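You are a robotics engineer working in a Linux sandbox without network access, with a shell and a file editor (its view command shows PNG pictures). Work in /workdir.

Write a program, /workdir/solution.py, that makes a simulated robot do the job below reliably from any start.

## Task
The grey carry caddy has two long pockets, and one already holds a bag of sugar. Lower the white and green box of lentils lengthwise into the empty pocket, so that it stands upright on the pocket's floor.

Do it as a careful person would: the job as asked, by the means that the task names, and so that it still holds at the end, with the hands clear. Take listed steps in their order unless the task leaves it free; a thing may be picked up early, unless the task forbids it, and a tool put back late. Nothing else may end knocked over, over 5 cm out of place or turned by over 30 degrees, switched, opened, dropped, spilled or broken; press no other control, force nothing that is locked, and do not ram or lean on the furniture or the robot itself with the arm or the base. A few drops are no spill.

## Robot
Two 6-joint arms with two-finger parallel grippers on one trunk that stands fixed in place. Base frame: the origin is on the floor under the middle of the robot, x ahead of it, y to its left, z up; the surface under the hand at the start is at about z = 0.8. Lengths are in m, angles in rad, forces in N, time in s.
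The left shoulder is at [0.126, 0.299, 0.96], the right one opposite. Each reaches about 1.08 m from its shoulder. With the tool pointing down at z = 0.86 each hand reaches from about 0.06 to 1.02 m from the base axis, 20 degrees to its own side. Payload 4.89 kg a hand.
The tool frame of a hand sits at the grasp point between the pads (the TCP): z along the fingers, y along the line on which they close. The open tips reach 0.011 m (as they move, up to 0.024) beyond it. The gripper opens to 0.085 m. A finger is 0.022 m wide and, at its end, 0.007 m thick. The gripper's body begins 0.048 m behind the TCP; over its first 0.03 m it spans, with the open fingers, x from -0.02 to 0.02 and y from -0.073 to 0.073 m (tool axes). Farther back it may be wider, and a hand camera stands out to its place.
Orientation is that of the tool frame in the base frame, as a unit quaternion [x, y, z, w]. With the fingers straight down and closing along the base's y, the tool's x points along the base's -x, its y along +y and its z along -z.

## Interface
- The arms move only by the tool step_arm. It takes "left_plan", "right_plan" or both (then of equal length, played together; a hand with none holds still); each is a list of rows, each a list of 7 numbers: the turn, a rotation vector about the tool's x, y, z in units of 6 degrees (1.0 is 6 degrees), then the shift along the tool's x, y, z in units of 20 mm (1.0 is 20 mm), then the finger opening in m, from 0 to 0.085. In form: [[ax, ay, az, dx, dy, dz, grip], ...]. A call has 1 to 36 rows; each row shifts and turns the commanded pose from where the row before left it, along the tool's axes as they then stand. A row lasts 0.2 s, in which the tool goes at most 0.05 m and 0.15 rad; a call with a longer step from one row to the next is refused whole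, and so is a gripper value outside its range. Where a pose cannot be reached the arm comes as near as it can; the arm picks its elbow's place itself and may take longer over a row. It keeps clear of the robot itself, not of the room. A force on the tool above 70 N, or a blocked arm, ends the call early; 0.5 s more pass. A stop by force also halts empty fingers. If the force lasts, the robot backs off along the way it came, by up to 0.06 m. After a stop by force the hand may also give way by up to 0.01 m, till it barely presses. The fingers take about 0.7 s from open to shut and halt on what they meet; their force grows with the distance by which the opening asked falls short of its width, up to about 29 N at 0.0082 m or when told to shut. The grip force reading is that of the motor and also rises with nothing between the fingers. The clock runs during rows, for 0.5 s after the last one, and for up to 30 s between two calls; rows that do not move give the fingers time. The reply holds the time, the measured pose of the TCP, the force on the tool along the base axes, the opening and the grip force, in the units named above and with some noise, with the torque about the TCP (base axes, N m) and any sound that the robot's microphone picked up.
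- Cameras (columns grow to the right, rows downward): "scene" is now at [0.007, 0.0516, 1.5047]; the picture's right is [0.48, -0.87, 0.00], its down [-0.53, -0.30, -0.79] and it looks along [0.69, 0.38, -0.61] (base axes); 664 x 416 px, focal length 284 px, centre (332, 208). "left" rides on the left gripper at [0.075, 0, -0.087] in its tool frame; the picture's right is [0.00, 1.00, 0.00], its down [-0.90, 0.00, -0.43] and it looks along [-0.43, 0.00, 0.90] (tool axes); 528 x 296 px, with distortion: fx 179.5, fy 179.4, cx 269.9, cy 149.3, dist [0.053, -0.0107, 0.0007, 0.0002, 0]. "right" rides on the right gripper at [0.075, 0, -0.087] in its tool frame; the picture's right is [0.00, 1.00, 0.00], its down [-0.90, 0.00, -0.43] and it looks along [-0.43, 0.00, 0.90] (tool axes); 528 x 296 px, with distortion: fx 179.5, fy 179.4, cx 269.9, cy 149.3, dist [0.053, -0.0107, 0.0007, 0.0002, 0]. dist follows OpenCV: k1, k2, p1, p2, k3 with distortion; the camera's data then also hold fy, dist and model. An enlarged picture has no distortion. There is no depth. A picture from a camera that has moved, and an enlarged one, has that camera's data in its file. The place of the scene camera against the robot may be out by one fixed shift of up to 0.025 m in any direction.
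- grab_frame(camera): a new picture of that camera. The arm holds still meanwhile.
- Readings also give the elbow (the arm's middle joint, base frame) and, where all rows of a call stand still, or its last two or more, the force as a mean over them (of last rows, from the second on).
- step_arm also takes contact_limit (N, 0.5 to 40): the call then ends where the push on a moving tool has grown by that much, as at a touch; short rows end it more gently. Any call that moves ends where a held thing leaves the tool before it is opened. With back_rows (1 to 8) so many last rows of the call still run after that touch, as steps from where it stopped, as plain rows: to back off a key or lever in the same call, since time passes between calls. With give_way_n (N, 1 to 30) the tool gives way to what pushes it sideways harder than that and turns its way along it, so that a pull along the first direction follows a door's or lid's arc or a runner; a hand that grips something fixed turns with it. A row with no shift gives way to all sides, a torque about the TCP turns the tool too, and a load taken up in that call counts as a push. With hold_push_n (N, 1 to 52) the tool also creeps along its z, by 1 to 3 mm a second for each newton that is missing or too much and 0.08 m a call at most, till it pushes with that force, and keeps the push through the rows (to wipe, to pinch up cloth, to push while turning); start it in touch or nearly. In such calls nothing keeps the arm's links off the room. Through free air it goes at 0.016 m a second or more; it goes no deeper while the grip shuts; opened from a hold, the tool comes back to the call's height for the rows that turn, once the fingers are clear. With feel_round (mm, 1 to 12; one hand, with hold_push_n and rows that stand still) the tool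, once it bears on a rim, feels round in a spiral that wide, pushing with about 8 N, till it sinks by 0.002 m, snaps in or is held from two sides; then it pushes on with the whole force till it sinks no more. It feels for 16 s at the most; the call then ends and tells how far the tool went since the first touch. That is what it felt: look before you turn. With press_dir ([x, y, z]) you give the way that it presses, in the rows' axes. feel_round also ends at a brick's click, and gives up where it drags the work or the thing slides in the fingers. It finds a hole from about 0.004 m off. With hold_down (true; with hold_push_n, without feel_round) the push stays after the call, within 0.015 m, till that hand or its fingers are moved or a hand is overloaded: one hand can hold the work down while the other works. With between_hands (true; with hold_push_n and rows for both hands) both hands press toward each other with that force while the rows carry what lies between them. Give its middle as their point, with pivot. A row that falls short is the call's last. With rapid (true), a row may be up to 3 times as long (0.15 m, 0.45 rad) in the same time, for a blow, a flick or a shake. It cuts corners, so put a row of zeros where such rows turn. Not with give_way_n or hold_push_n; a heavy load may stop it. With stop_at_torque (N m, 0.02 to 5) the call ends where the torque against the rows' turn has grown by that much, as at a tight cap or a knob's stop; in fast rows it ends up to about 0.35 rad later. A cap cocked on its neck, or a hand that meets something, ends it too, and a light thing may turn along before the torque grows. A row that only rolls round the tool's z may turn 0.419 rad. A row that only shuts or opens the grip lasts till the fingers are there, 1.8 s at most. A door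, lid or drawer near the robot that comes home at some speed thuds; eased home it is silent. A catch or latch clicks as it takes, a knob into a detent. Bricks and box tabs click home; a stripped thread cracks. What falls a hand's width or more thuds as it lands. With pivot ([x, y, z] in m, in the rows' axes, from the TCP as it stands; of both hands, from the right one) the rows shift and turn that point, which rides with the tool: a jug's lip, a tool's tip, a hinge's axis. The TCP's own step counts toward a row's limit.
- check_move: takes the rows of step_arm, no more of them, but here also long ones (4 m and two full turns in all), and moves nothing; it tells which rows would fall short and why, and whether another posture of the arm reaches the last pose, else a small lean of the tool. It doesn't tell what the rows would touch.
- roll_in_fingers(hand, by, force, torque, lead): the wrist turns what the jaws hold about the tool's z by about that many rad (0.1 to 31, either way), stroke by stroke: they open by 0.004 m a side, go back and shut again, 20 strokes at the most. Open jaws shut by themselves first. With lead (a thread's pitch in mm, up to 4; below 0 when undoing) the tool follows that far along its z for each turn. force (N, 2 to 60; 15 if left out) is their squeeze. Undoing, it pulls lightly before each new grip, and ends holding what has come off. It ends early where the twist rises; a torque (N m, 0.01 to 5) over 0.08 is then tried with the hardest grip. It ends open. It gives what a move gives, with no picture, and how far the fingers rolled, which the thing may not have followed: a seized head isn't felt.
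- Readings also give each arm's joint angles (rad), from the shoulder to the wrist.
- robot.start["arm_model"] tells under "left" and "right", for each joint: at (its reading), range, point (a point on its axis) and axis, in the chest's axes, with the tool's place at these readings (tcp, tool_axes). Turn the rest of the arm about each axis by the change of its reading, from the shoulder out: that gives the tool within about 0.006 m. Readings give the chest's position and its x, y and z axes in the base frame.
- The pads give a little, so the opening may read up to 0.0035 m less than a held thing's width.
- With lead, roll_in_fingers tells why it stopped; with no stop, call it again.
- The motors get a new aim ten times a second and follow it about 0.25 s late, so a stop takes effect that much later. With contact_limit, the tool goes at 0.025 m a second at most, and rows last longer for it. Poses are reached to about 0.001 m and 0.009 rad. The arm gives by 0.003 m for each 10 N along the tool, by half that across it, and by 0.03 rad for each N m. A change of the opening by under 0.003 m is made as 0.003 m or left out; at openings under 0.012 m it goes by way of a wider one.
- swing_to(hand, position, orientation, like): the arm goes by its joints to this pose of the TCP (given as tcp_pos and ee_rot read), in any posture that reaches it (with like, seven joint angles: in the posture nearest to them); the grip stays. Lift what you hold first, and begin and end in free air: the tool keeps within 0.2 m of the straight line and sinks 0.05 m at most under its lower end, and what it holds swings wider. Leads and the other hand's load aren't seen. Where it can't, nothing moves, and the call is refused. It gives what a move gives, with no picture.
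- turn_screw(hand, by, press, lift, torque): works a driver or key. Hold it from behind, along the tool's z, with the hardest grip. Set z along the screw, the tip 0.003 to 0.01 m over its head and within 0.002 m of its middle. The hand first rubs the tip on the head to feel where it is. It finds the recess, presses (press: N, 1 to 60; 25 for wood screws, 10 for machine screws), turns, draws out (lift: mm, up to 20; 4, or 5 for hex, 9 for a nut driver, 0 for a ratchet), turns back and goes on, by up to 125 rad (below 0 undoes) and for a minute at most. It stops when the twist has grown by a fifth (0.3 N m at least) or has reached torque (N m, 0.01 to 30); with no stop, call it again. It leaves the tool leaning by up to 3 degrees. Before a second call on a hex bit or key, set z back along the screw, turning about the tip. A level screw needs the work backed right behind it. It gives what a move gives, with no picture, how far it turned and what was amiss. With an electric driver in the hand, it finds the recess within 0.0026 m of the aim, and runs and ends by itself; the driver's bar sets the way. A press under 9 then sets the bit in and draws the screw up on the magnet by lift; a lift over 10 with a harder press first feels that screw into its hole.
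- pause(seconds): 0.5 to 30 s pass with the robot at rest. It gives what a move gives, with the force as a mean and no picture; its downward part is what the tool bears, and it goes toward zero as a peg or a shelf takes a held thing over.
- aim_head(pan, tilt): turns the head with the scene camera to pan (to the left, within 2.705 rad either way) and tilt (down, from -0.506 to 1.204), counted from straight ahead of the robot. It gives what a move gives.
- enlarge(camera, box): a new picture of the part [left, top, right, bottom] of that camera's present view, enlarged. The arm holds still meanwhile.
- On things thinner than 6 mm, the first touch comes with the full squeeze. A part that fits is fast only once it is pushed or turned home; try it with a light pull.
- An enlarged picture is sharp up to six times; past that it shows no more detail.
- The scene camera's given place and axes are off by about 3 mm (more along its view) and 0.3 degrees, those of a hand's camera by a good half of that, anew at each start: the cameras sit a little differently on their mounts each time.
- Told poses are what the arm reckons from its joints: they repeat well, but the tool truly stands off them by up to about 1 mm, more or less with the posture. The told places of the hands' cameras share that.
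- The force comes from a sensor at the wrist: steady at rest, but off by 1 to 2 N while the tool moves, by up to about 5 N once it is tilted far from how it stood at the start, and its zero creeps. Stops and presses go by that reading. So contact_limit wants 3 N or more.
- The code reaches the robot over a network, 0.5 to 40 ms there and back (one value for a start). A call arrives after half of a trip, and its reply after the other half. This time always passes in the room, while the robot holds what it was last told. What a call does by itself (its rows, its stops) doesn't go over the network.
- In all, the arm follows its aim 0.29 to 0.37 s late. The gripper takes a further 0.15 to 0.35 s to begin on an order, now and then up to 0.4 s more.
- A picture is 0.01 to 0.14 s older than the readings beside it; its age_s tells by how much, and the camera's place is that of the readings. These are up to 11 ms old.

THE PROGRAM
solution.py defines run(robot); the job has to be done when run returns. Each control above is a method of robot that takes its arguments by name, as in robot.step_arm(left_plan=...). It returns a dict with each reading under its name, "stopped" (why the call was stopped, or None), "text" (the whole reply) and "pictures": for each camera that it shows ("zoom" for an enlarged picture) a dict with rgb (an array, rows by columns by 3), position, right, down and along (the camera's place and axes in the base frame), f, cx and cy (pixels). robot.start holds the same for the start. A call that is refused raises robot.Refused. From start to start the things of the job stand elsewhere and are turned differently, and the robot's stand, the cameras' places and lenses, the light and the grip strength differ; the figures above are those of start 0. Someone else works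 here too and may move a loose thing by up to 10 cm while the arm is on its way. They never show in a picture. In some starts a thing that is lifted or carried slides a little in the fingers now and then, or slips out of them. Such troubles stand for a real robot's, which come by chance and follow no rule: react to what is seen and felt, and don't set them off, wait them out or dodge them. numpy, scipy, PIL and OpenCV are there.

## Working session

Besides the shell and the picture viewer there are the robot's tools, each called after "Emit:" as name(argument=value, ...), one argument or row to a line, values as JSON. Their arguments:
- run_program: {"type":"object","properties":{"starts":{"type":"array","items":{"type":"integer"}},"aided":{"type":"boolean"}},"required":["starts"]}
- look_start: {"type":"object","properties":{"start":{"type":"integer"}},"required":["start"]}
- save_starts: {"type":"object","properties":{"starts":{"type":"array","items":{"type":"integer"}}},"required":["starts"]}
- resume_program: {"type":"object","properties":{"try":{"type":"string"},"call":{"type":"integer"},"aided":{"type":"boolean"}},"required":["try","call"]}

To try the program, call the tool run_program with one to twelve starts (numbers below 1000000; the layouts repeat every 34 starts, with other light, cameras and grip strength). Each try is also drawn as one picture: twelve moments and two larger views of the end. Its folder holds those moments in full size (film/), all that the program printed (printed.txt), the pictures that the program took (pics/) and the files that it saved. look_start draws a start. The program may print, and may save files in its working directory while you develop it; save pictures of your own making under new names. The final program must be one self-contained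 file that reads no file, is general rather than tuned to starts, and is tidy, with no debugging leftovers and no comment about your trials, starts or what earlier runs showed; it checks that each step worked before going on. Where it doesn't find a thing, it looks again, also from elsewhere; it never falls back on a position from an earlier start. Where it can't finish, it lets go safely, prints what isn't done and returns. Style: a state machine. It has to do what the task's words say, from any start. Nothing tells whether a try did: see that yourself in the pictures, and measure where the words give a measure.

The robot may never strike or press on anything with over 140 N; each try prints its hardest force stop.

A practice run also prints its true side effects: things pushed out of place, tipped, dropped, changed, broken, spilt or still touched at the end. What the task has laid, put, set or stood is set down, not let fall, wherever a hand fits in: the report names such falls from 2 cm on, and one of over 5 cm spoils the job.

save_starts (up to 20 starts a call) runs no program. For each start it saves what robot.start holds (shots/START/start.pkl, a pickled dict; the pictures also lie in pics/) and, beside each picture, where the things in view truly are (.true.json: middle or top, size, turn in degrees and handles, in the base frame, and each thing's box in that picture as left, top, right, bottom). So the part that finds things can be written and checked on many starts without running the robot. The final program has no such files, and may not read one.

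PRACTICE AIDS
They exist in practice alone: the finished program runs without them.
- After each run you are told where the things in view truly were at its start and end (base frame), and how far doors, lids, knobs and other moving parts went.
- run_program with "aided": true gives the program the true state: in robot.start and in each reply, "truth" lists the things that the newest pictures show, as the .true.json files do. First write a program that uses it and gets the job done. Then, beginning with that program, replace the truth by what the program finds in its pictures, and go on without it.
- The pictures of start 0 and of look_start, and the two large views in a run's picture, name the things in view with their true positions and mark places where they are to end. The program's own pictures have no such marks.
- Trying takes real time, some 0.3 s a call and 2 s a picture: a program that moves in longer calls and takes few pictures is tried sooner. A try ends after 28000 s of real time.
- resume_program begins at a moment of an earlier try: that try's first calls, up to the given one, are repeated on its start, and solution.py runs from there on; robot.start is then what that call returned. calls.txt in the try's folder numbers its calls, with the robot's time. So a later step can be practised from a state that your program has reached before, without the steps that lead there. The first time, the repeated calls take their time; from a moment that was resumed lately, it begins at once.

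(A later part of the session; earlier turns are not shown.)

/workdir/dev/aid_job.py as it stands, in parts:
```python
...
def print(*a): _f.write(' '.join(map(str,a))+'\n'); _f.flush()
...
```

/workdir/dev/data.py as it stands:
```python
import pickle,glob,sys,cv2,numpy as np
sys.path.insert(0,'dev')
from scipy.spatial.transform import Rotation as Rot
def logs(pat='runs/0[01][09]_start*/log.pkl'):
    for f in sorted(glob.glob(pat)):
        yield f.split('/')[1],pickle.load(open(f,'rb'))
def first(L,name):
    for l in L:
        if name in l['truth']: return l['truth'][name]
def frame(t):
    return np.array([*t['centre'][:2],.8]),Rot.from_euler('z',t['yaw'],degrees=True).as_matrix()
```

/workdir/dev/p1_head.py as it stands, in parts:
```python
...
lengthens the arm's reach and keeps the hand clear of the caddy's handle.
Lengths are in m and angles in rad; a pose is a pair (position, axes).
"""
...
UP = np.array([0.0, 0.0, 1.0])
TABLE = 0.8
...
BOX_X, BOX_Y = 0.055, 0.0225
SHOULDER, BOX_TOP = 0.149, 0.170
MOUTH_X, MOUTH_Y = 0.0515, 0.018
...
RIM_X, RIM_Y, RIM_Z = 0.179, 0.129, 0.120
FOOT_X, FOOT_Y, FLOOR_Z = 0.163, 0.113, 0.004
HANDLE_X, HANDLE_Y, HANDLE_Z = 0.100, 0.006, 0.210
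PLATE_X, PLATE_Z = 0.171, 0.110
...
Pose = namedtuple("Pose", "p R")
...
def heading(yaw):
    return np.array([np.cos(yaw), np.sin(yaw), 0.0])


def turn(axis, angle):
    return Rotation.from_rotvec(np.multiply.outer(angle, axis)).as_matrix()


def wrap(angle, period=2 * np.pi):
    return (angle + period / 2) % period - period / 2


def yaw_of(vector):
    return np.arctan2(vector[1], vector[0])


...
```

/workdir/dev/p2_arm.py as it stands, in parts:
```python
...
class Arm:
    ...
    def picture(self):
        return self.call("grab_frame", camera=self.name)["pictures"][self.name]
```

View /workdir/pics/a.png

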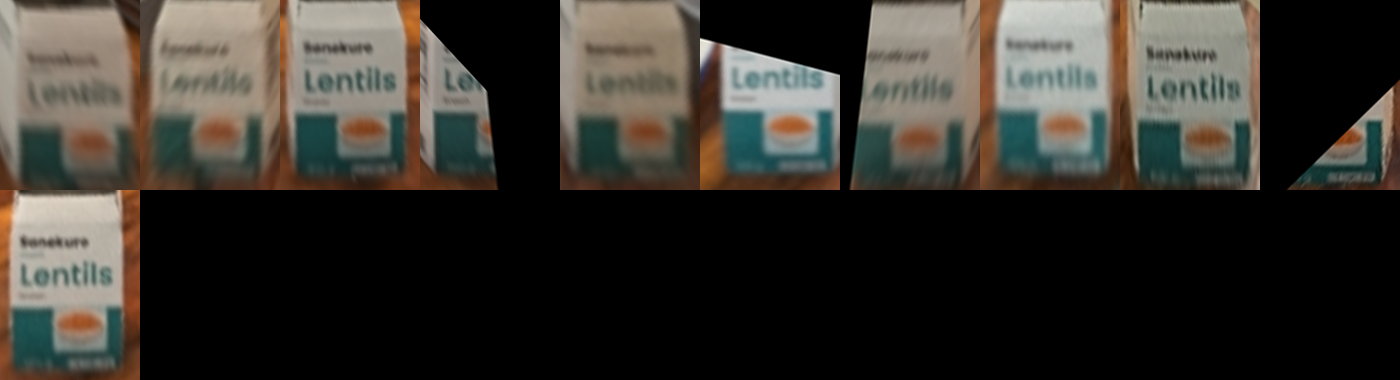

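```bash
cd /workdir; cat > dev/p3_vision.py <<'E'
# ------------------------------------------------------------------ vision

WHITE, GREEN, DARK, GREY, WOOD = range(5)
BINS = 8
EDGE_FLOOR = (0.45, 0.33, 0.22)

Fit = namedtuple("Fit", "pose score")


def ramp(value, zero, one):
    return np.clip((value - zero) / (one - zero), 0, 1)


def sample(maps, layer, u, v):
    """Bilinear look-up in a stack of maps."""
    _, height, width = maps.shape
    u, v = np.clip(u, 0, width - 1.001), np.clip(v, 0, height - 1.001)
    col, row = u.astype(np.int32), v.astype(np.int32)
    a, b = u - col, v - row
    flat, at = maps.ravel(), (layer * height + row) * width + col
    return ((flat[at] * (1 - a) + flat[at + 1] * a) * (1 - b)
            + (flat[at + width] * (1 - a) + flat[at + width + 1] * a) * b)


def block(xs, ys, zs):
    return np.array([[x, y, z] for x in xs for y in ys for z in zs])


def gripper_parts(opening):
    """Convex pieces that cover the gripper, in the tool's axes."""
    parts = [block((-0.038, 0.038), (-0.04, 0.04), (-0.075, -0.06))]
    for side in (-1, 1):
        inner = side * opening / 2
        tip = 0.025 - 1.8 * opening ** 2
        parts.append(block((-0.012, 0.012), (inner - side * 0.001, inner + side * 0.012), (tip - 0.04, tip)))
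        parts.append(np.vstack([
            block((-0.02, 0.02), (inner - side * 0.002, inner + side * 0.032), [tip - 0.044]),
            block((-0.014, 0.014), [inner + side * 0.012], [tip - 0.028]),
            block((-0.02, 0.02), (side * 0.005, side * 0.07), [-0.08])]))
    return parts


class View:
    """A picture made ready for fitting: maps of colours and of oriented edges."""

    def __init__(self, picture, hidden=()):
        self.origin = np.array(picture["position"], float)
        self.axes = np.array([picture["right"], picture["down"], picture["along"]], float)
        self.f, self.cx, self.cy = picture["f"], picture["cx"] - 0.5, picture["cy"] - 0.5
        rgb = np.asarray(picture["rgb"], np.float32)
        seen = np.ones(rgb.shape[:2], np.float32)
        if "dist" in picture:
            lens = np.array([[self.f, 0, self.cx], [0, picture["fy"], self.cy], [0, 0, 1]])
            plain = np.array([[self.f, 0, self.cx], [0, self.f, self.cy], [0, 0, 1]])
            maps = cv2.initUndistortRectifyMap(lens, np.array(picture["dist"], float), None, plain,
                                               seen.shape[::-1], cv2.CV_32FC1)
            rgb = cv2.remap(rgb, *maps, cv2.INTER_LINEAR, borderMode=cv2.BORDER_REPLICATE)
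            seen = cv2.remap(seen, *maps, cv2.INTER_NEAREST)
        for part in hidden:
            part = part[(part - self.origin) @ self.axes[2] > 0.005]
            cv2.fillConvexPoly(seen, cv2.convexHull(self.project(part).round().astype(np.int32)), 0)
        self.seen = cv2.erode(seen, np.ones((5, 5)), borderValue=0)

        log = np.log(cv2.GaussianBlur(rgb, (0, 0), 0.8) + 8)
        self.light, red, self.yellow = log.mean(2), log[..., 0] - log[..., 1], log[..., 1] - log[..., 2]
        level = self.light - np.median(self.light[self.seen > 0])
        neutral = ramp(red, 0.36, 0.2) * ramp(red, -0.3, -0.15) * ramp(np.abs(self.yellow - 0.05), 0.32, 0.18)
        colours = [neutral * ramp(level, -0.2, 0.35),
                   ramp(red, -0.1, -0.3) * ramp(np.abs(self.yellow - 0.04), 0.36, 0.2),
                   ramp(level, 0.3, -0.3) * ramp(red, 0.42, 0.28),
                   neutral * ramp(level, -1.1, -0.7) * ramp(level, 1.0, 0.7),
                   ramp(red, 0.15, 0.3) * ramp(self.yellow, 0.02, 0.15)]
        self.colours = np.array([(2 * c - 1) * self.seen for c in colours], np.float32)

        channels = np.dstack([self.light, 1.5 * red, self.yellow])
        gx, gy = (cv2.Sobel(channels, cv2.CV_32F, *order, scale=1 / 8) for order in ((1, 0), (0, 1)))
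        across = np.array([np.linalg.norm(gx * np.cos(a) + gy * np.sin(a), axis=2)
                           for a in np.arange(BINS) * np.pi / BINS], np.float32)
        peak = cv2.dilate(across.max(0), np.ones((5, 5)))
        edges = np.maximum(across - np.roll(across, BINS // 2, 0), 0) / (peak + 0.03) * self.seen
        self.edges = []
        for size, floor in zip((5, 3, 1), EDGE_FLOOR):
            wide = [cv2.GaussianBlur(cv2.dilate(e, np.ones((size, size))), (0, 0), 0.3 + 0.3 * size) for e in edges]
            self.edges.append((np.array(wide) - floor) * self.seen)

    def project(self, points):
        local = (np.asarray(points) - self.origin) @ self.axes.T
        return local[..., :2] / np.maximum(local[..., 2:], 1e-3) * self.f + (self.cx, self.cy)

    def read(self, layer, points):
        """A map's values at the pixels on which points fall."""
        uv = self.project(points)
        return sample(layer[None], 0, uv[..., 0], uv[..., 1])


class Shape:
    """Sample points on a thing's edges and coloured faces, with the sides they are seen from."""

    def __init__(self, spacing):
        self.spacing, self.lines, self.spots = spacing, [], []

    def shares(self, a, b):
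        count = max(1, round(np.linalg.norm(np.subtract(b, a)) / self.spacing))
        return (np.arange(count) + 0.5) / count

    def line(self, a, b, one=UP, other=UP, crease=1.0):
        """An edge between two faces. It counts by crease where both of them are seen."""
        a, run = np.array(a, float), np.subtract(b, a)
        shares, length = self.shares(a, b), np.linalg.norm(run)
        self.lines += [(*a + s * run, *run / length, *one, *other, crease, length / len(shares)) for s in shares]

    def patch(self, corner, first, second, normal, colour, weight=1.0):
        """A parallelogram of one colour, given by a corner and its two neighbours."""
        corner = np.array(corner, float)
        u, v = first - corner, second - corner
        points = [corner + s * u + t * v for s in self.shares(corner, first) for t in self.shares(corner, second)]
        area = weight * np.linalg.norm(np.cross(u, v)) / len(points)
        self.spots += [(*point, *normal, colour, area) for point in points]

    def shell(self, rings):
        """The edges of an open-topped body, from its outlines at rising heights."""
        rings = np.array(rings, float)
        onward = np.roll(rings, -1, axis=1)
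        walls = np.cross(onward[:-1] - rings[:-1], rings[1:] - rings[:-1])
        walls /= np.linalg.norm(walls, axis=2, keepdims=True)
        for k in range(rings.shape[1]):
            self.line(rings[0, k], onward[0, k], walls[0, k], -UP, 0.5)
            self.line(rings[-1, k], onward[-1, k], walls[-1, k], UP, 1.0)
            for j in range(len(walls)):
                self.line(rings[j, k], rings[j + 1, k], walls[j, k], walls[j, k - 1], 0.0)
                if j:
                    self.line(rings[j, k], onward[j, k], walls[j, k], walls[j - 1, k], 0.0)

    def finish(self):
        self.lines, self.spots = np.array(self.lines, np.float32), np.array(self.spots, np.float32)
        return self

    def score(self, view, places, axes, level):
        """How well each of many poses agrees with a view; what is not seen counts nothing."""
        rotation = (view.axes @ axes).astype(np.float32)
        shift = ((places - view.origin) @ view.axes.T).astype(np.float32)[:, :, None]
        eye = np.einsum("kij,ki->kj", axes, view.origin - places).astype(np.float32)

        def image(points):
            local = rotation @ points.T + shift
            depth = np.maximum(local[:, 2], 0.01)
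            return local[:, 0] / depth, local[:, 1] / depth, depth

        def facing(points, normals):
            return eye @ normals.T - (points * normals).sum(1)

        def pixel(x, y):
            return x * view.f + view.cx, y * view.f + view.cy

        points, runs = self.lines[:, :3], self.lines[:, 3:6]
        x, y, depth = image(points)
        run = rotation @ runs.T
        dx, dy = run[:, 0] - x * run[:, 2], run[:, 1] - y * run[:, 2]
        bins = np.round(np.arctan2(dx, -dy) * (BINS / np.pi)).astype(np.int32) % BINS
        one, other = facing(points, self.lines[:, 6:9]) > 0, facing(points, self.lines[:, 9:12]) > 0
        weight = ((one ^ other) + (one & other) * self.lines[:, 12]) * self.lines[:, 13]
        weight *= np.hypot(dx, dy) / np.hypot(1, np.hypot(x, y))
        edges = (weight * sample(view.edges[level], bins, *pixel(x, y))).sum(1) / (weight.sum(1) + 1e-9)

        points = self.spots[:, :3]
        x, y, depth = image(points)
        weight = np.maximum(facing(points, self.spots[:, 3:6]), 0) * self.spots[:, 7]
        colours = weight * sample(view.colours, self.spots[:, 6].astype(np.int32), *pixel(x, y))
        return edges + 0.3 * colours.sum(1) / (weight.sum(1) + 1e-9)

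    def scores(self, views, places, axes, level):
        return np.concatenate([
            sum(self.score(view, places[k:k + 2000], axes[k:k + 2000], level) for view in views)
            for k in range(0, len(places), 2000)])


def outline(x, y, z, radius=0.0):
    """A level rectangle, counter-clockwise, with its corners rounded."""
    angles = np.linspace(0, np.pi / 2, 3) if radius else [0.0]
    return [(sx * (x - radius), sy * (y - radius), z) + radius * heading(a + k * np.pi / 2)
            for k, (sx, sy) in enumerate(((1, 1), (-1, 1), (-1, -1), (1, -1))) for a in angles]


def box_shape(spacing):
    shape = Shape(spacing)
    shape.shell([outline(BOX_X, BOX_Y, 0), outline(BOX_X + 0.001, BOX_Y + 0.001, SHOULDER / 2),
                 outline(BOX_X, BOX_Y, SHOULDER), outline(MOUTH_X, MOUTH_Y, BOX_TOP)])
    for s in (-1, 1):
        y, x, front, side = -s * BOX_Y, s * BOX_X, (0, -s, 0), (s, 0, 0)
        shape.line((-x, y, 0.066), (-s * 0.014, y, 0.066), front, front)
        shape.patch((-s * 0.051, y, 0.006), (-s * 0.019, y, 0.006), (-s * 0.051, y, 0.06), front, GREEN, 3)
        shape.patch((-0.051, y, 0.072), (0.051, y, 0.072), (-0.051, y, 0.162), front, WHITE)
        shape.patch((x, -0.018, 0.02), (x, 0.018, 0.02), (x, -0.018, 0.162), side, WHITE)
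    shape.patch((-0.046, -0.012, BOX_TOP), (0.046, -0.012, BOX_TOP), (-0.046, 0.012, BOX_TOP), UP, DARK)
    return shape.finish()


def caddy_shape(spacing):
    shape = Shape(spacing)
    shape.shell([outline(FOOT_X, FOOT_Y, 0, 0.022), outline(RIM_X - 0.004, RIM_Y - 0.004, RIM_Z - 0.01, 0.028)])
    shape.lines = [line for line in shape.lines if line[2] < RIM_Z - 0.011]
    for inset in (0, 0.006):
        rim = outline(RIM_X - inset, RIM_Y - inset, RIM_Z, 0.03 - inset)
        for a, b in zip(rim, rim[1:] + rim[:1]):
            shape.line(a, b, crease=0.7 if inset else 1.0)
    for s in (-1, 1):
        y = s * HANDLE_Y
        ridge = [(-PLATE_X, y, PLATE_Z), (-HANDLE_X, y, HANDLE_Z), (HANDLE_X, y, HANDLE_Z), (PLATE_X, y, PLATE_Z)]
        for a, b in zip(ridge, ridge[1:]):
            shape.line(a, b, crease=0.6)
        shape.patch((s * 0.168, -0.1, 0.015), (s * 0.168, 0.1, 0.015), (s * 0.168, -0.1, 0.1), (s, 0, 0), GREY)
        shape.patch((-0.15, s * 0.118, 0.015), (0.15, s * 0.118, 0.015), (-0.15, s * 0.118, 0.1), (0, s, 0), GREY)
    shape.patch((-0.165, -0.115, RIM_Z), (0.165, -0.115, RIM_Z), (-0.165, 0.115, RIM_Z), UP, GREY)
    return shape.finish()


# A stance is a way to rest on a level surface: the thing's pose over the middle
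# of its footprint, and the turn after which it looks the same again.
Stance = namedtuple("Stance", "rest period")
Thing = namedtuple("Thing", "rough fine step twist")

UPRIGHT = Stance(Pose(np.zeros(3), np.eye(3)), np.pi)
ON_ITS_BACK = Stance(Pose(np.array([BOX_TOP / 2, 0, BOX_Y]), np.array([[0, 0, -1.0], [-1, 0, 0], [0, 1, 0]])), 2 * np.pi)
ON_ITS_SIDE = Stance(Pose(np.array([BOX_TOP / 2, 0, BOX_X]), np.array([[0, 0, -1.0], [0, 1, 0], [1, 0, 0]])), 2 * np.pi)
BOX = Thing(box_shape(0.04), box_shape(0.01), 0.014, np.pi / 12)
CADDY = Thing(caddy_shape(0.07), caddy_shape(0.018), 0.018, np.pi / 24)


def resting(stance, plans, height):
    """Places and axes of a thing for rows of (x, y, yaw)."""
    spin = turn(UP, plans[:, 2])
    return np.column_stack([plans[:, :2], np.full(len(plans), height)]) + spin @ stance.rest.p, spin @ stance.rest.R


def climb(rate, start, steps, rounds):
    """Pattern search for the best rated vector near start."""
    best, steps = np.array(start, float), np.array(steps, float)
    around = np.array(np.meshgrid(*[(0, -1, 1)] * len(best))).reshape(len(best), -1).T
    for _ in range(rounds):
        for _ in range(6):
            rated = rate(best + around * steps)
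            best = best + around[rated.argmax()] * steps
            if rated.argmax() == 0:
                break
        steps /= 2
    return best, float(rated.max())


def refine(thing, stance, views, plan, height=TABLE, rough=True):
    """The best fit near (x, y, yaw). Its pose is the frame of the thing's footprint."""
    steps = np.array([thing.step, thing.step, thing.twist])
    for level, share, rounds in ((0, 0.5, 1), (1, 0.25, 1), (2, 0.12, 3))[0 if rough else 1:]:
        plan, score = climb(lambda plans: thing.fine.scores(views, *resting(stance, plans, height), level),
                            plan, steps * share, rounds)
    return Fit(Pose(np.array([*plan[:2], height]), turn(UP, plan[2])), score)


def search(thing, stance, views, low, high, height=TABLE, step=None, keep=6):
    """The best fit within a rectangle of the table, in any turn."""
    step = step or thing.step
    plans = block(np.arange(low[0], high[0], step), np.arange(low[1], high[1], step),
                  np.arange(0, stance.period - 1e-6, thing.twist))
    for shape, count in ((thing.rough, 1500), (thing.fine, 300)):
        plans = plans[np.argsort(-shape.scores(views, *resting(stance, plans, height), 0))[:count]]
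    fits = []
    while len(plans) and len(fits) < keep:
        fits.append(refine(thing, stance, views, plans[0], height))
        apart = np.linalg.norm(plans[:, :2] - plans[0, :2], axis=1) > 2.1 * step
        plans = plans[apart | (np.abs(wrap(plans[:, 2] - plans[0, 2], stance.period)) > 1.5 * thing.twist)]
    return max(fits, key=lambda fit: fit.score)


E
sed -i 's/    def shares(self, a, b):/    def shares(self, a, b):/' dev/p3_vision.py
cat > dev/lib.py <<'E'
from data import *
import time
exec(open('dev/p1_head.py').read()+open('dev/p2_arm.py').read()+open('dev/p3_vision.py').read())
def mkview(l,held=None):
    tcp=Pose(*l['tcp'])
    return View(l['pic'],[p@tcp.R.T+tcp.p for p in gripper_parts(l['opening'])]+([] if held is None else [held]))
def err(fit,t,period=np.pi,dy=0):
    return np.round([*(fit.pose.p[:2]-t['centre'][:2])*1000,np.degrees(wrap(yaw_of(fit.pose.R[:,0])-np.radians(t['yaw']+dy),period))],1).tolist()
def overlay(l,v,items,S=1):
    pic=l['pic'];im=pic['rgb'][:,:,::-1].copy()
    if 'dist' in pic: im=cv2.undistort(im,np.array([[v.f,0,v.cx],[0,v.f,v.cy],[0,0,1]]),np.array(pic['dist']))
    im[v.seen==0]=im[v.seen==0]//2+np.array([60,0,60],np.uint8)
    im=cv2.resize(im,None,fx=S,fy=S,interpolation=cv2.INTER_CUBIC)
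    for shape,pose in items:
        Ln=shape.lines;eye=pose.R.T@(v.origin-pose.p)
        a=((eye-Ln[:,:3])*Ln[:,6:9]).sum(1)>0;b=((eye-Ln[:,:3])*Ln[:,9:12]).sum(1)>0
        w=(a^b)+(a&b)*Ln[:,12]
        for p in (v.project(Ln[w>0,:3]@pose.R.T+pose.p)+.5)*S-.5:
            if np.abs(p).max()<5000: cv2.circle(im,tuple(np.round(p*4).astype(int)),3,(0,255,0),-1,cv2.LINE_AA,2)
    return im
E
cat > dev/t1.py <<'E'
from lib import *
for n,L in logs():
    tb,tc=first(L,'lentils box'),first(L,'carry caddy')
    t0=time.time();V=[mkview(l) for l in L[:2]]
    c=search(CADDY,UPRIGHT,V,(.3,-.8),(1.2,1.0));t1=time.time()
    bs=[search(BOX,s,V,(.22,-.7),(1.0,.9)) for s in (UPRIGHT,ON_ITS_BACK,ON_ITS_SIDE)]
    print(n,'caddy',err(c,tc),round(c.score,2),'box',err(bs[0],tb),[round(b.score,2) for b in bs],err(bs[1],tb,2*np.pi),round(t1-t0,1),round(time.time()-t1,1),flush=True)
E
python3 dev/t1.py
```

```text
009_start0 caddy [0.1, -2.6, -0.2] 0.56 box [-0.2, -3.8, 1.6] [0.67, 0.21, 0.28] [550.7, -12.2, -174.0] 1.9 3.3
009_start2 caddy [-7.5, 2.1, 1.3] 0.67 box [-2.8, 0.3, 0.4] [0.84, 0.25, 0.28] [295.9, -504.0, -52.6] 1.9 3.5
010_start1 caddy [-4.0, -0.5, -0.7] 0.75 box [1.1, -3.9, -1.4] [1.0, 0.27, 0.22] [78.7, -331.1, -148.5] 2.0 3.9
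010_start10 caddy [-2.9, -1.5, -0.5] 0.77 box [-0.4, 0.3, -1.6] [0.55, 0.31, 0.23] [629.9, -239.3, 25.0] 2.3 3.5
010_start12 caddy [3.6, 2.1, 0.0] 0.79 box [-0.0, -2.1, -0.1] [0.93, 0.22, 0.16] [-48.3, -499.5, -106.9] 2.5 3.4
010_start14 caddy [-9.1, -3.2, -0.5] 0.75 box [-5.6, -3.1, -0.3] [0.88, 0.33, 0.27] [174.4, -155.8, -85.7] 2.1 3.4
010_start15 caddy [-1.5, -0.4, 0.0] 0.54 box [-1.7, -1.9, 1.8] [0.97, 0.23, 0.28] [553.7, 215.5, 148.5] 2.0 3.5
010_start22 caddy [-2.4, -5.8, -0.9] 0.71 box [1.2, -2.8, -1.3] [0.9, 0.23, 0.27] [386.7, -436.1, -112.0] 2.1 3.5
010_start23 caddy [-2.9, 2.1, -0.5] 0.83 box [540.8, 113.0, -81.5] [0.08, 1.19, 0.26] [0.8, 1.7, -89.9] 2.0 3.5
010_start25 caddy [-6.1, 3.0, 0.2] 0.53 box [-2.3, -0.3, 0.4] [1.08, 0.31, 0.32] [-143.0, -323.4, -47.9] 2.0 3.3
010_start30 caddy [-1.0, 0.3, 0.2] 0.55 box [-0.6, 1.2, -1.4] [0.53, 0.23, 0.3] [-61.6, -692.8, 21.4] 1.8 3.3
010_start4 caddy [-4.6, 2.9, -0.9] 0.73 box [2.0, 1.6, -0.6] [0.9, 0.3, 0.17] [97.8, -354.6, 53.3] 2.2 3.5
010_start5 caddy [0.5, -3.7, 0.0] 0.73 box [2.8, -1.5, 1.5] [0.84, 0.24, 0.25] [511.8, -349.1, 115.9] 2.0 3.4
010_start7 caddy [-1.7, -0.5, -0.8] 0.71 box [1.5, -1.9, 0.6] [0.81, 0.31, 0.15] [116.6, -430.6, 108.5] 2.2 3.6
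```

```bash
cd /workdir; cat > dev/t2.py <<'E'
from lib import *
rng=np.random.default_rng(0)
res={};ims=[]
def loc(fit,t,l):
    p,R=frame(t)
    if R[:,0]@l['tcp'][1][:,0]>0: R=R*[-1,-1,1]
    return [*(R.T@(fit.pose.p-p))[:2]*1000,np.degrees(wrap(yaw_of(fit.pose.R[:,0])-np.radians(t['yaw']),np.pi)),fit.score*100]
for n,L in logs():
    tc=first(L,'carry caddy');tb=None
    for l in L:
        tb=l['truth'].get('lentils box',tb);tc=l['truth'].get('carry caddy',tc);tag=l['tag']
        pl=lambda t:np.array([*t['centre'][:2],np.radians(t['yaw'])])+rng.normal(size=3)*[.003,.003,.02]
        held=None
        if tag in('standoff','over','back'):
            R=turn(UP,np.radians(tb['yaw']));held=block((-.06,.06),(-.026,.026),(-.088,.088))@R.T+tb['centre']
        v=mkview(l,held)
        if tag in('caddy','standoff','over','final','back'):
            f=refine(CADDY,UPRIGHT,[v],pl(tc));res.setdefault('C '+tag,[]).append(loc(f,tc,l))
            if n=='010_start22' and tag in ('caddy','standoff'): ims.append(overlay(l,v,[(CADDY.fine,f.pose)],2)[:,200:860])
        if tag in('look','pre','at','final','back'):
            v=mkview(l)
            f=refine(BOX,UPRIGHT,[v],pl(tb),height=.804 if tag in('final','back') else .8);res.setdefault('B '+tag,[]).append(loc(f,tb,l))
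            if n=='010_start22' and tag in ('look','pre','at'): ims.append(overlay(l,v,[(BOX.fine,f.pose)],2)[:,440:640])
np.set_printoptions(precision=1,suppress=True)
for k,r in res.items():
    r=np.array(r);print(k,len(r),'mean',r.mean(0),'sd',r.std(0),'min',r.min(0),'max',r.max(0))
cv2.imwrite('pics/a.png',np.hstack(ims))
E
python3 dev/t2.py
```

```text
C caddy 14 mean [-2.3 -0.2 -0.3 52.7] sd [2.8 1.6 0.3 2.1] min [-6.8 -2.2 -0.8 48.1] max [ 2.1  2.6  0.2 54.9]
B look 11 mean [ 1.   0.4 -0.1 52.2] sd [2.4 2.3 2.  4.6] min [-3.6 -4.1 -2.7 44. ] max [ 4.5  3.3  2.9 58. ]
B pre 11 mean [ 2.9  1.   1.1 41. ] sd [ 7.4  1.9  1.9 12.5] min [-2.8 -3.1 -2.  22. ] max [25.3  3.6  4.1 61.8]
B at 11 mean [-0.2  3.6  3.9 30.6] sd [ 3.   7.8  9.2 11.5] min [ -5.7  -8.6 -11.2  13.5] max [ 6.2 16.2 16.1 47. ]
C standoff 9 mean [-5.1 -2.2 -0.2 16.7] sd [2.8 4.1 0.3 1.4] min [ -9.9 -10.6  -0.6  13.7] max [-1.9  2.4  0.4 18.4]
C over 8 mean [-2.4 -1.9 -0.6 15.9] sd [8.  3.2 1.1 1.1] min [-18.9  -6.3  -3.4  13.4] max [ 9.   2.6  0.1 17.1]
C back 8 mean [-5.4 -2.5  0.2 21.7] sd [2.7 5.2 1.3 1.7] min [ -9.6 -14.3  -0.6  18.9] max [-2.5  3.4  3.5 24.1]
B back 8 mean [ 10.8   2.6   2.9 -15.6] sd [12.8  3.2  5.1  2.8] min [ -8.6  -0.4  -0.7 -19.2] max [ 32.4  10.1  12.1 -10. ]
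C final 8 mean [-2.2 -0.  -0.3 52.4] sd [2.5 1.4 0.3 1.8] min [-5.1 -1.7 -0.8 49.9] max [ 1.2  2.8  0.1 55.1]
B final 8 mean [ 2.5 -5.2 -5.3  8.3] sd [3.3 2.4 1.8 5.9] min [-1.6 -7.2 -7.5  1.9] max [ 8.   0.6 -1.2 15.7]
```

View /workdir/pics/a.png

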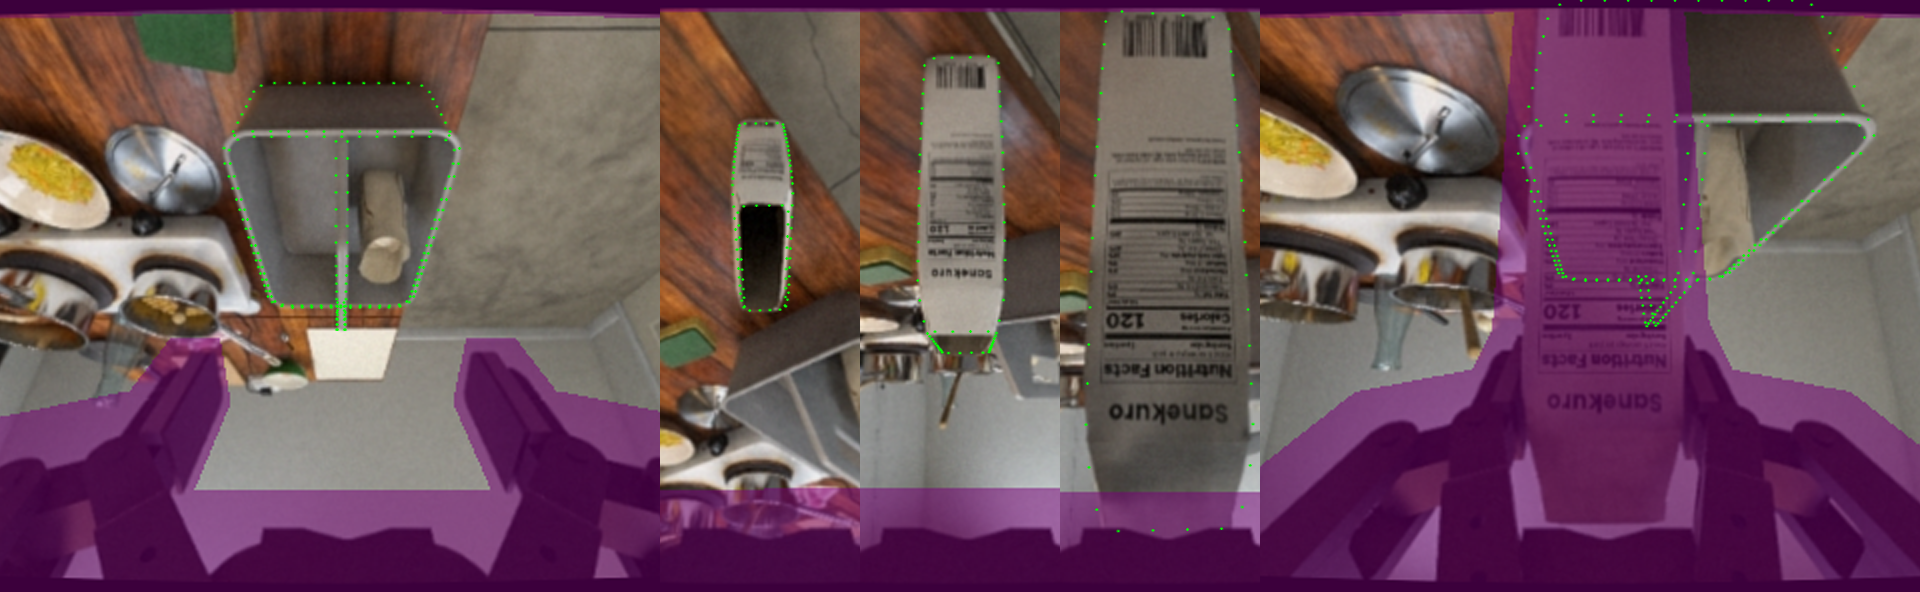

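```bash
cd /workdir && ls dev runs | head -80 && cat dev/p1_head.py dev/p2_arm.py
```

```text
dev:
aid_job.py
base.py
data.py
ex1.py
ex2.py
ex3.py
face.py
kin.py
lib.py
p1_head.py
p2_arm.py
p3_vision.py
t1.py
t2.py
tri.py
tri2.py

runs:
003_start23
005_start15
006_start15
007_start1
007_start15
007_start3
007_start4
008_start0
008_start2
009_start0
009_start2
010_start1
010_start10
010_start12
010_start14
010_start15
010_start22
010_start23
010_start25
010_start30
010_start4
010_start5
010_start7
"""Stand the box of lentils in the empty pocket of the carry caddy.

The hand cameras find box and caddy by fitting models of them to the pictures.
One hand takes the box by an upper corner, leaning along its length. That
lengthens the arm's reach and keeps the hand clear of the caddy's handle.
Lengths are in m and angles in rad; a pose is a pair (position, axes).
"""
from collections import namedtuple

import cv2
import numpy as np
from scipy.spatial.transform import Rotation

UP = np.array([0.0, 0.0, 1.0])
TABLE = 0.8

# The box, from the middle of its foot: x along its width, y across, z up.
BOX_X, BOX_Y = 0.055, 0.0225
SHOULDER, BOX_TOP = 0.149, 0.170
MOUTH_X, MOUTH_Y = 0.0515, 0.018

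# The caddy, from the middle of its foot: x along the pockets, y across, z up.
RIM_X, RIM_Y, RIM_Z = 0.179, 0.129, 0.120
FOOT_X, FOOT_Y, FLOOR_Z = 0.163, 0.113, 0.004
HANDLE_X, HANDLE_Y, HANDLE_Z = 0.100, 0.006, 0.210
PLATE_X, PLATE_Z = 0.171, 0.110
SPOT_X, SPOT_Y = 0.085, 0.070

# The hand.
OPEN, SHUT = 0.085, 0.0
CAMERA = np.array([0.075, 0.0, -0.087])
GRIP_DEPTH = 0.033
GRIP_Z = 0.137
CARRY_Z = RIM_Z + 0.035
TRAVEL_Z = TABLE + 0.33

Pose = namedtuple("Pose", "p R")


class Trouble(Exception):
    """A step did not go as it should."""


# ---------------------------------------------------------------- geometry

def heading(yaw):
    return np.array([np.cos(yaw), np.sin(yaw), 0.0])


def turn(axis, angle):
    return Rotation.from_rotvec(np.multiply.outer(angle, axis)).as_matrix()


def wrap(angle, period=2 * np.pi):
    return (angle + period / 2) % period - period / 2


def yaw_of(vector):
    return np.arctan2(vector[1], vector[0])


def compose(a, b):
    return Pose(a.p + a.R @ b.p, a.R @ b.R)


def invert(a):
    return Pose(-a.R.T @ a.p, a.R.T)


def shifted(pose, shift):
    return Pose(pose.p + shift, pose.R)


def reversed_end(pose):
    """The same box or caddy, reckoned from its other end."""
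    return Pose(pose.p, pose.R * [-1, -1, 1])


def leaning(frame, back, height, lean, aside=0.0):
    """A tool pose behind and above a frame, the fingers leaning toward its x."""
    axes = turn([0, 1, 0], -lean) * [-1, 1, -1]
    return compose(frame, Pose(np.array([-back, aside, height]), axes))


def between(a, b, shares, long_way=False):
    """Poses on the straight way from a to b."""
    spin = Rotation.from_matrix(a.R.T @ b.R).as_rotvec()
    if long_way:
        spin = spin * (1 - 2 * np.pi / max(np.linalg.norm(spin), 1e-6))
    return [Pose(a.p + s * (b.p - a.p), a.R @ turn(spin, s)) for s in shares]


def angle_between(a, b):
    return Rotation.from_matrix(a.R.T @ b.R).magnitude()


# -------------------------------------------------------------------- arms

class Arm:
    """One arm: its readings, its reach and its moves."""

    def __init__(self, robot, name, readings):
        self.robot, self.name, self.readings = robot, name, readings
        self.side = 1 if name == "left" else -1
        self.grip = OPEN
        model = readings["arm_model"][name]
        points, axes = np.array(model["point"]), np.array(model["axis"])
        self.base = points[0] + readings["chest position"]
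        self.upper = np.linalg.norm(np.cross(points[3] - points[1], axes[1]))
        self.fore = np.linalg.norm(np.cross(points[4] - points[3], axes[1]))
        self.offset = (points[5] - points[0]) @ axes[1]
        self.wrist = abs((points[6] - points[5]) @ axes[5])
        self.hand = (model["tcp"] - points[5]) @ np.array(model["tool_axes"])[2]
        self.range = np.delete(model["range"], 2, axis=0)

    def reading(self, what):
        return np.array(self.readings[f"{self.name}_{what}"])

    @property
    def pose(self):
        return Pose(self.reading("tcp_pos"), Rotation.from_quat(self.reading("ee_rot")).as_matrix())

    @property
    def opening(self):
        return float(self.reading("opening"))

    def joints(self, pose):
        """Joint angles for a pose with the elbow up, or None if it is out of easy reach."""
        centre = pose.p - self.hand * pose.R[:, 2] - self.base
        radius = np.hypot(centre[0], centre[1])
        if radius < 0.22:
            return None
        swing = yaw_of(centre) - np.arcsin(self.offset / radius)
        axes = turn(UP, -swing) @ pose.R * [-1, 1, -1]
        pitch = np.arctan2(axes[0, 2], axes[2, 2])
        sway = -np.arcsin(np.clip(axes[1, 2], -1, 1))
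        roll = np.arctan2(axes[1, 0], axes[1, 1])
        out = centre @ heading(swing) - self.wrist * np.cos(pitch)
        up = centre[2] + self.wrist * np.sin(pitch)
        a, b = self.upper, self.fore
        elbow = np.arccos(np.clip((out ** 2 + up ** 2 - a * a - b * b) / (2 * a * b), -1, 1))
        shoulder = np.arctan2(out, up) - np.arctan2(b * np.sin(elbow), a + b * np.cos(elbow))
        q = np.array([-self.side * swing, shoulder, elbow, shoulder + elbow - pitch,
                      np.pi / 2 + self.side * sway, self.side * roll])
        inside = np.all((q > self.range[:, 0] + 0.06) & (q < self.range[:, 1] - 0.06))
        return q if inside and 0.35 < elbow < 2.65 and abs(sway) < 1.25 else None

    def way(self, start, goal, step=0.045, twist=0.14):
        """Eased row poses from start to goal that the joints can follow, or None."""
        angle = angle_between(start, goal)
        for long_way in (False, True):
            span = max(np.linalg.norm(goal.p - start.p) / step,
                       (2 * np.pi - angle if long_way else angle) / twist)
            pace = np.ones(int(np.ceil(span)) + 2)
            pace[[0, -1]] = 0.5
            poses = between(start, goal, np.cumsum(pace) / pace.sum(), long_way)
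            joints = [self.joints(pose) for pose in poses]
            if all(q is not None for q in joints) and np.abs(np.diff(joints, axis=0)).max() < 1:
                return poses
            if angle < 1:
                break
        return None

    def rows(self, start, poses):
        rows = []
        for before, pose in zip([start] + poses, poses):
            step = compose(invert(before), pose)
            spin = Rotation.from_matrix(step.R).as_rotvec(degrees=True)
            rows.append([float(v) for v in (*spin / 6, *step.p / 0.02, self.grip)])
        return rows

    def call(self, control, **arguments):
        reply = getattr(self.robot, control)(**arguments)
        self.readings.update(reply)
        return reply

    def follow(self, poses, **options):
        """Play row poses. Returns why the arm stopped early, or None."""
        rows = self.rows(self.pose, poses)
        for first in range(0, len(rows), 36):
            reply = self.call("step_arm", **{self.name + "_plan": rows[first:first + 36]}, **options)
            if reply["stopped"]:
                return reply["stopped"]
        return None

    def try_move(self, goal, step=0.045, twist=0.14, **options):
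        """Go straight to a pose. Returns why the arm stopped early, or None."""
        poses = self.way(self.pose, goal, step, twist)
        if poses is None:
            raise Trouble(f"the {self.name} arm has no straight way to {goal.p.round(3)}")
        return self.follow(poses, **options)

    def move(self, goal, **options):
        """Go straight to a pose and make sure of having arrived."""
        for _ in range(2):
            stopped = self.try_move(goal, **options)
            if stopped:
                raise Trouble(stopped)
            if np.linalg.norm(self.pose.p - goal.p) < 0.003 and angle_between(self.pose, goal) < 0.03:
                return
        raise Trouble(f"the {self.name} hand fell short of {goal.p.round(3)}")

    def rise(self):
        if self.pose.p[2] < TRAVEL_Z - 0.01:
            self.move(shifted(self.pose, UP * (TRAVEL_Z - self.pose.p[2])))

    def travel(self, goal):
        """Take the empty hand to a pose, passing above the things on the table."""
        self.rise()
        above = shifted(goal, UP * max(0.0, TRAVEL_Z - goal.p[2]))
        if self.way(self.pose, above) is None:
            like = self.joints(above)
            if like is None:
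                raise Trouble(f"the {self.name} arm does not reach {above.p.round(3)}")
            self.call("swing_to", hand=self.name, position=above.p.tolist(),
                      orientation=Rotation.from_matrix(above.R).as_quat().tolist(),
                      like=np.insert(like, 2, 0.0).tolist())
        self.move(above)
        if above.p[2] > goal.p[2]:
            self.move(goal)

        self.grip = opening
        self.follow([self.pose] * 2)

    def force(self):
        """The steady force on the tool."""
        self.call("pause", seconds=0.5)
        return self.reading("mean force")

    def picture(self):
        return self.call("grab_frame", camera=self.name)["pictures"][self.name]
```

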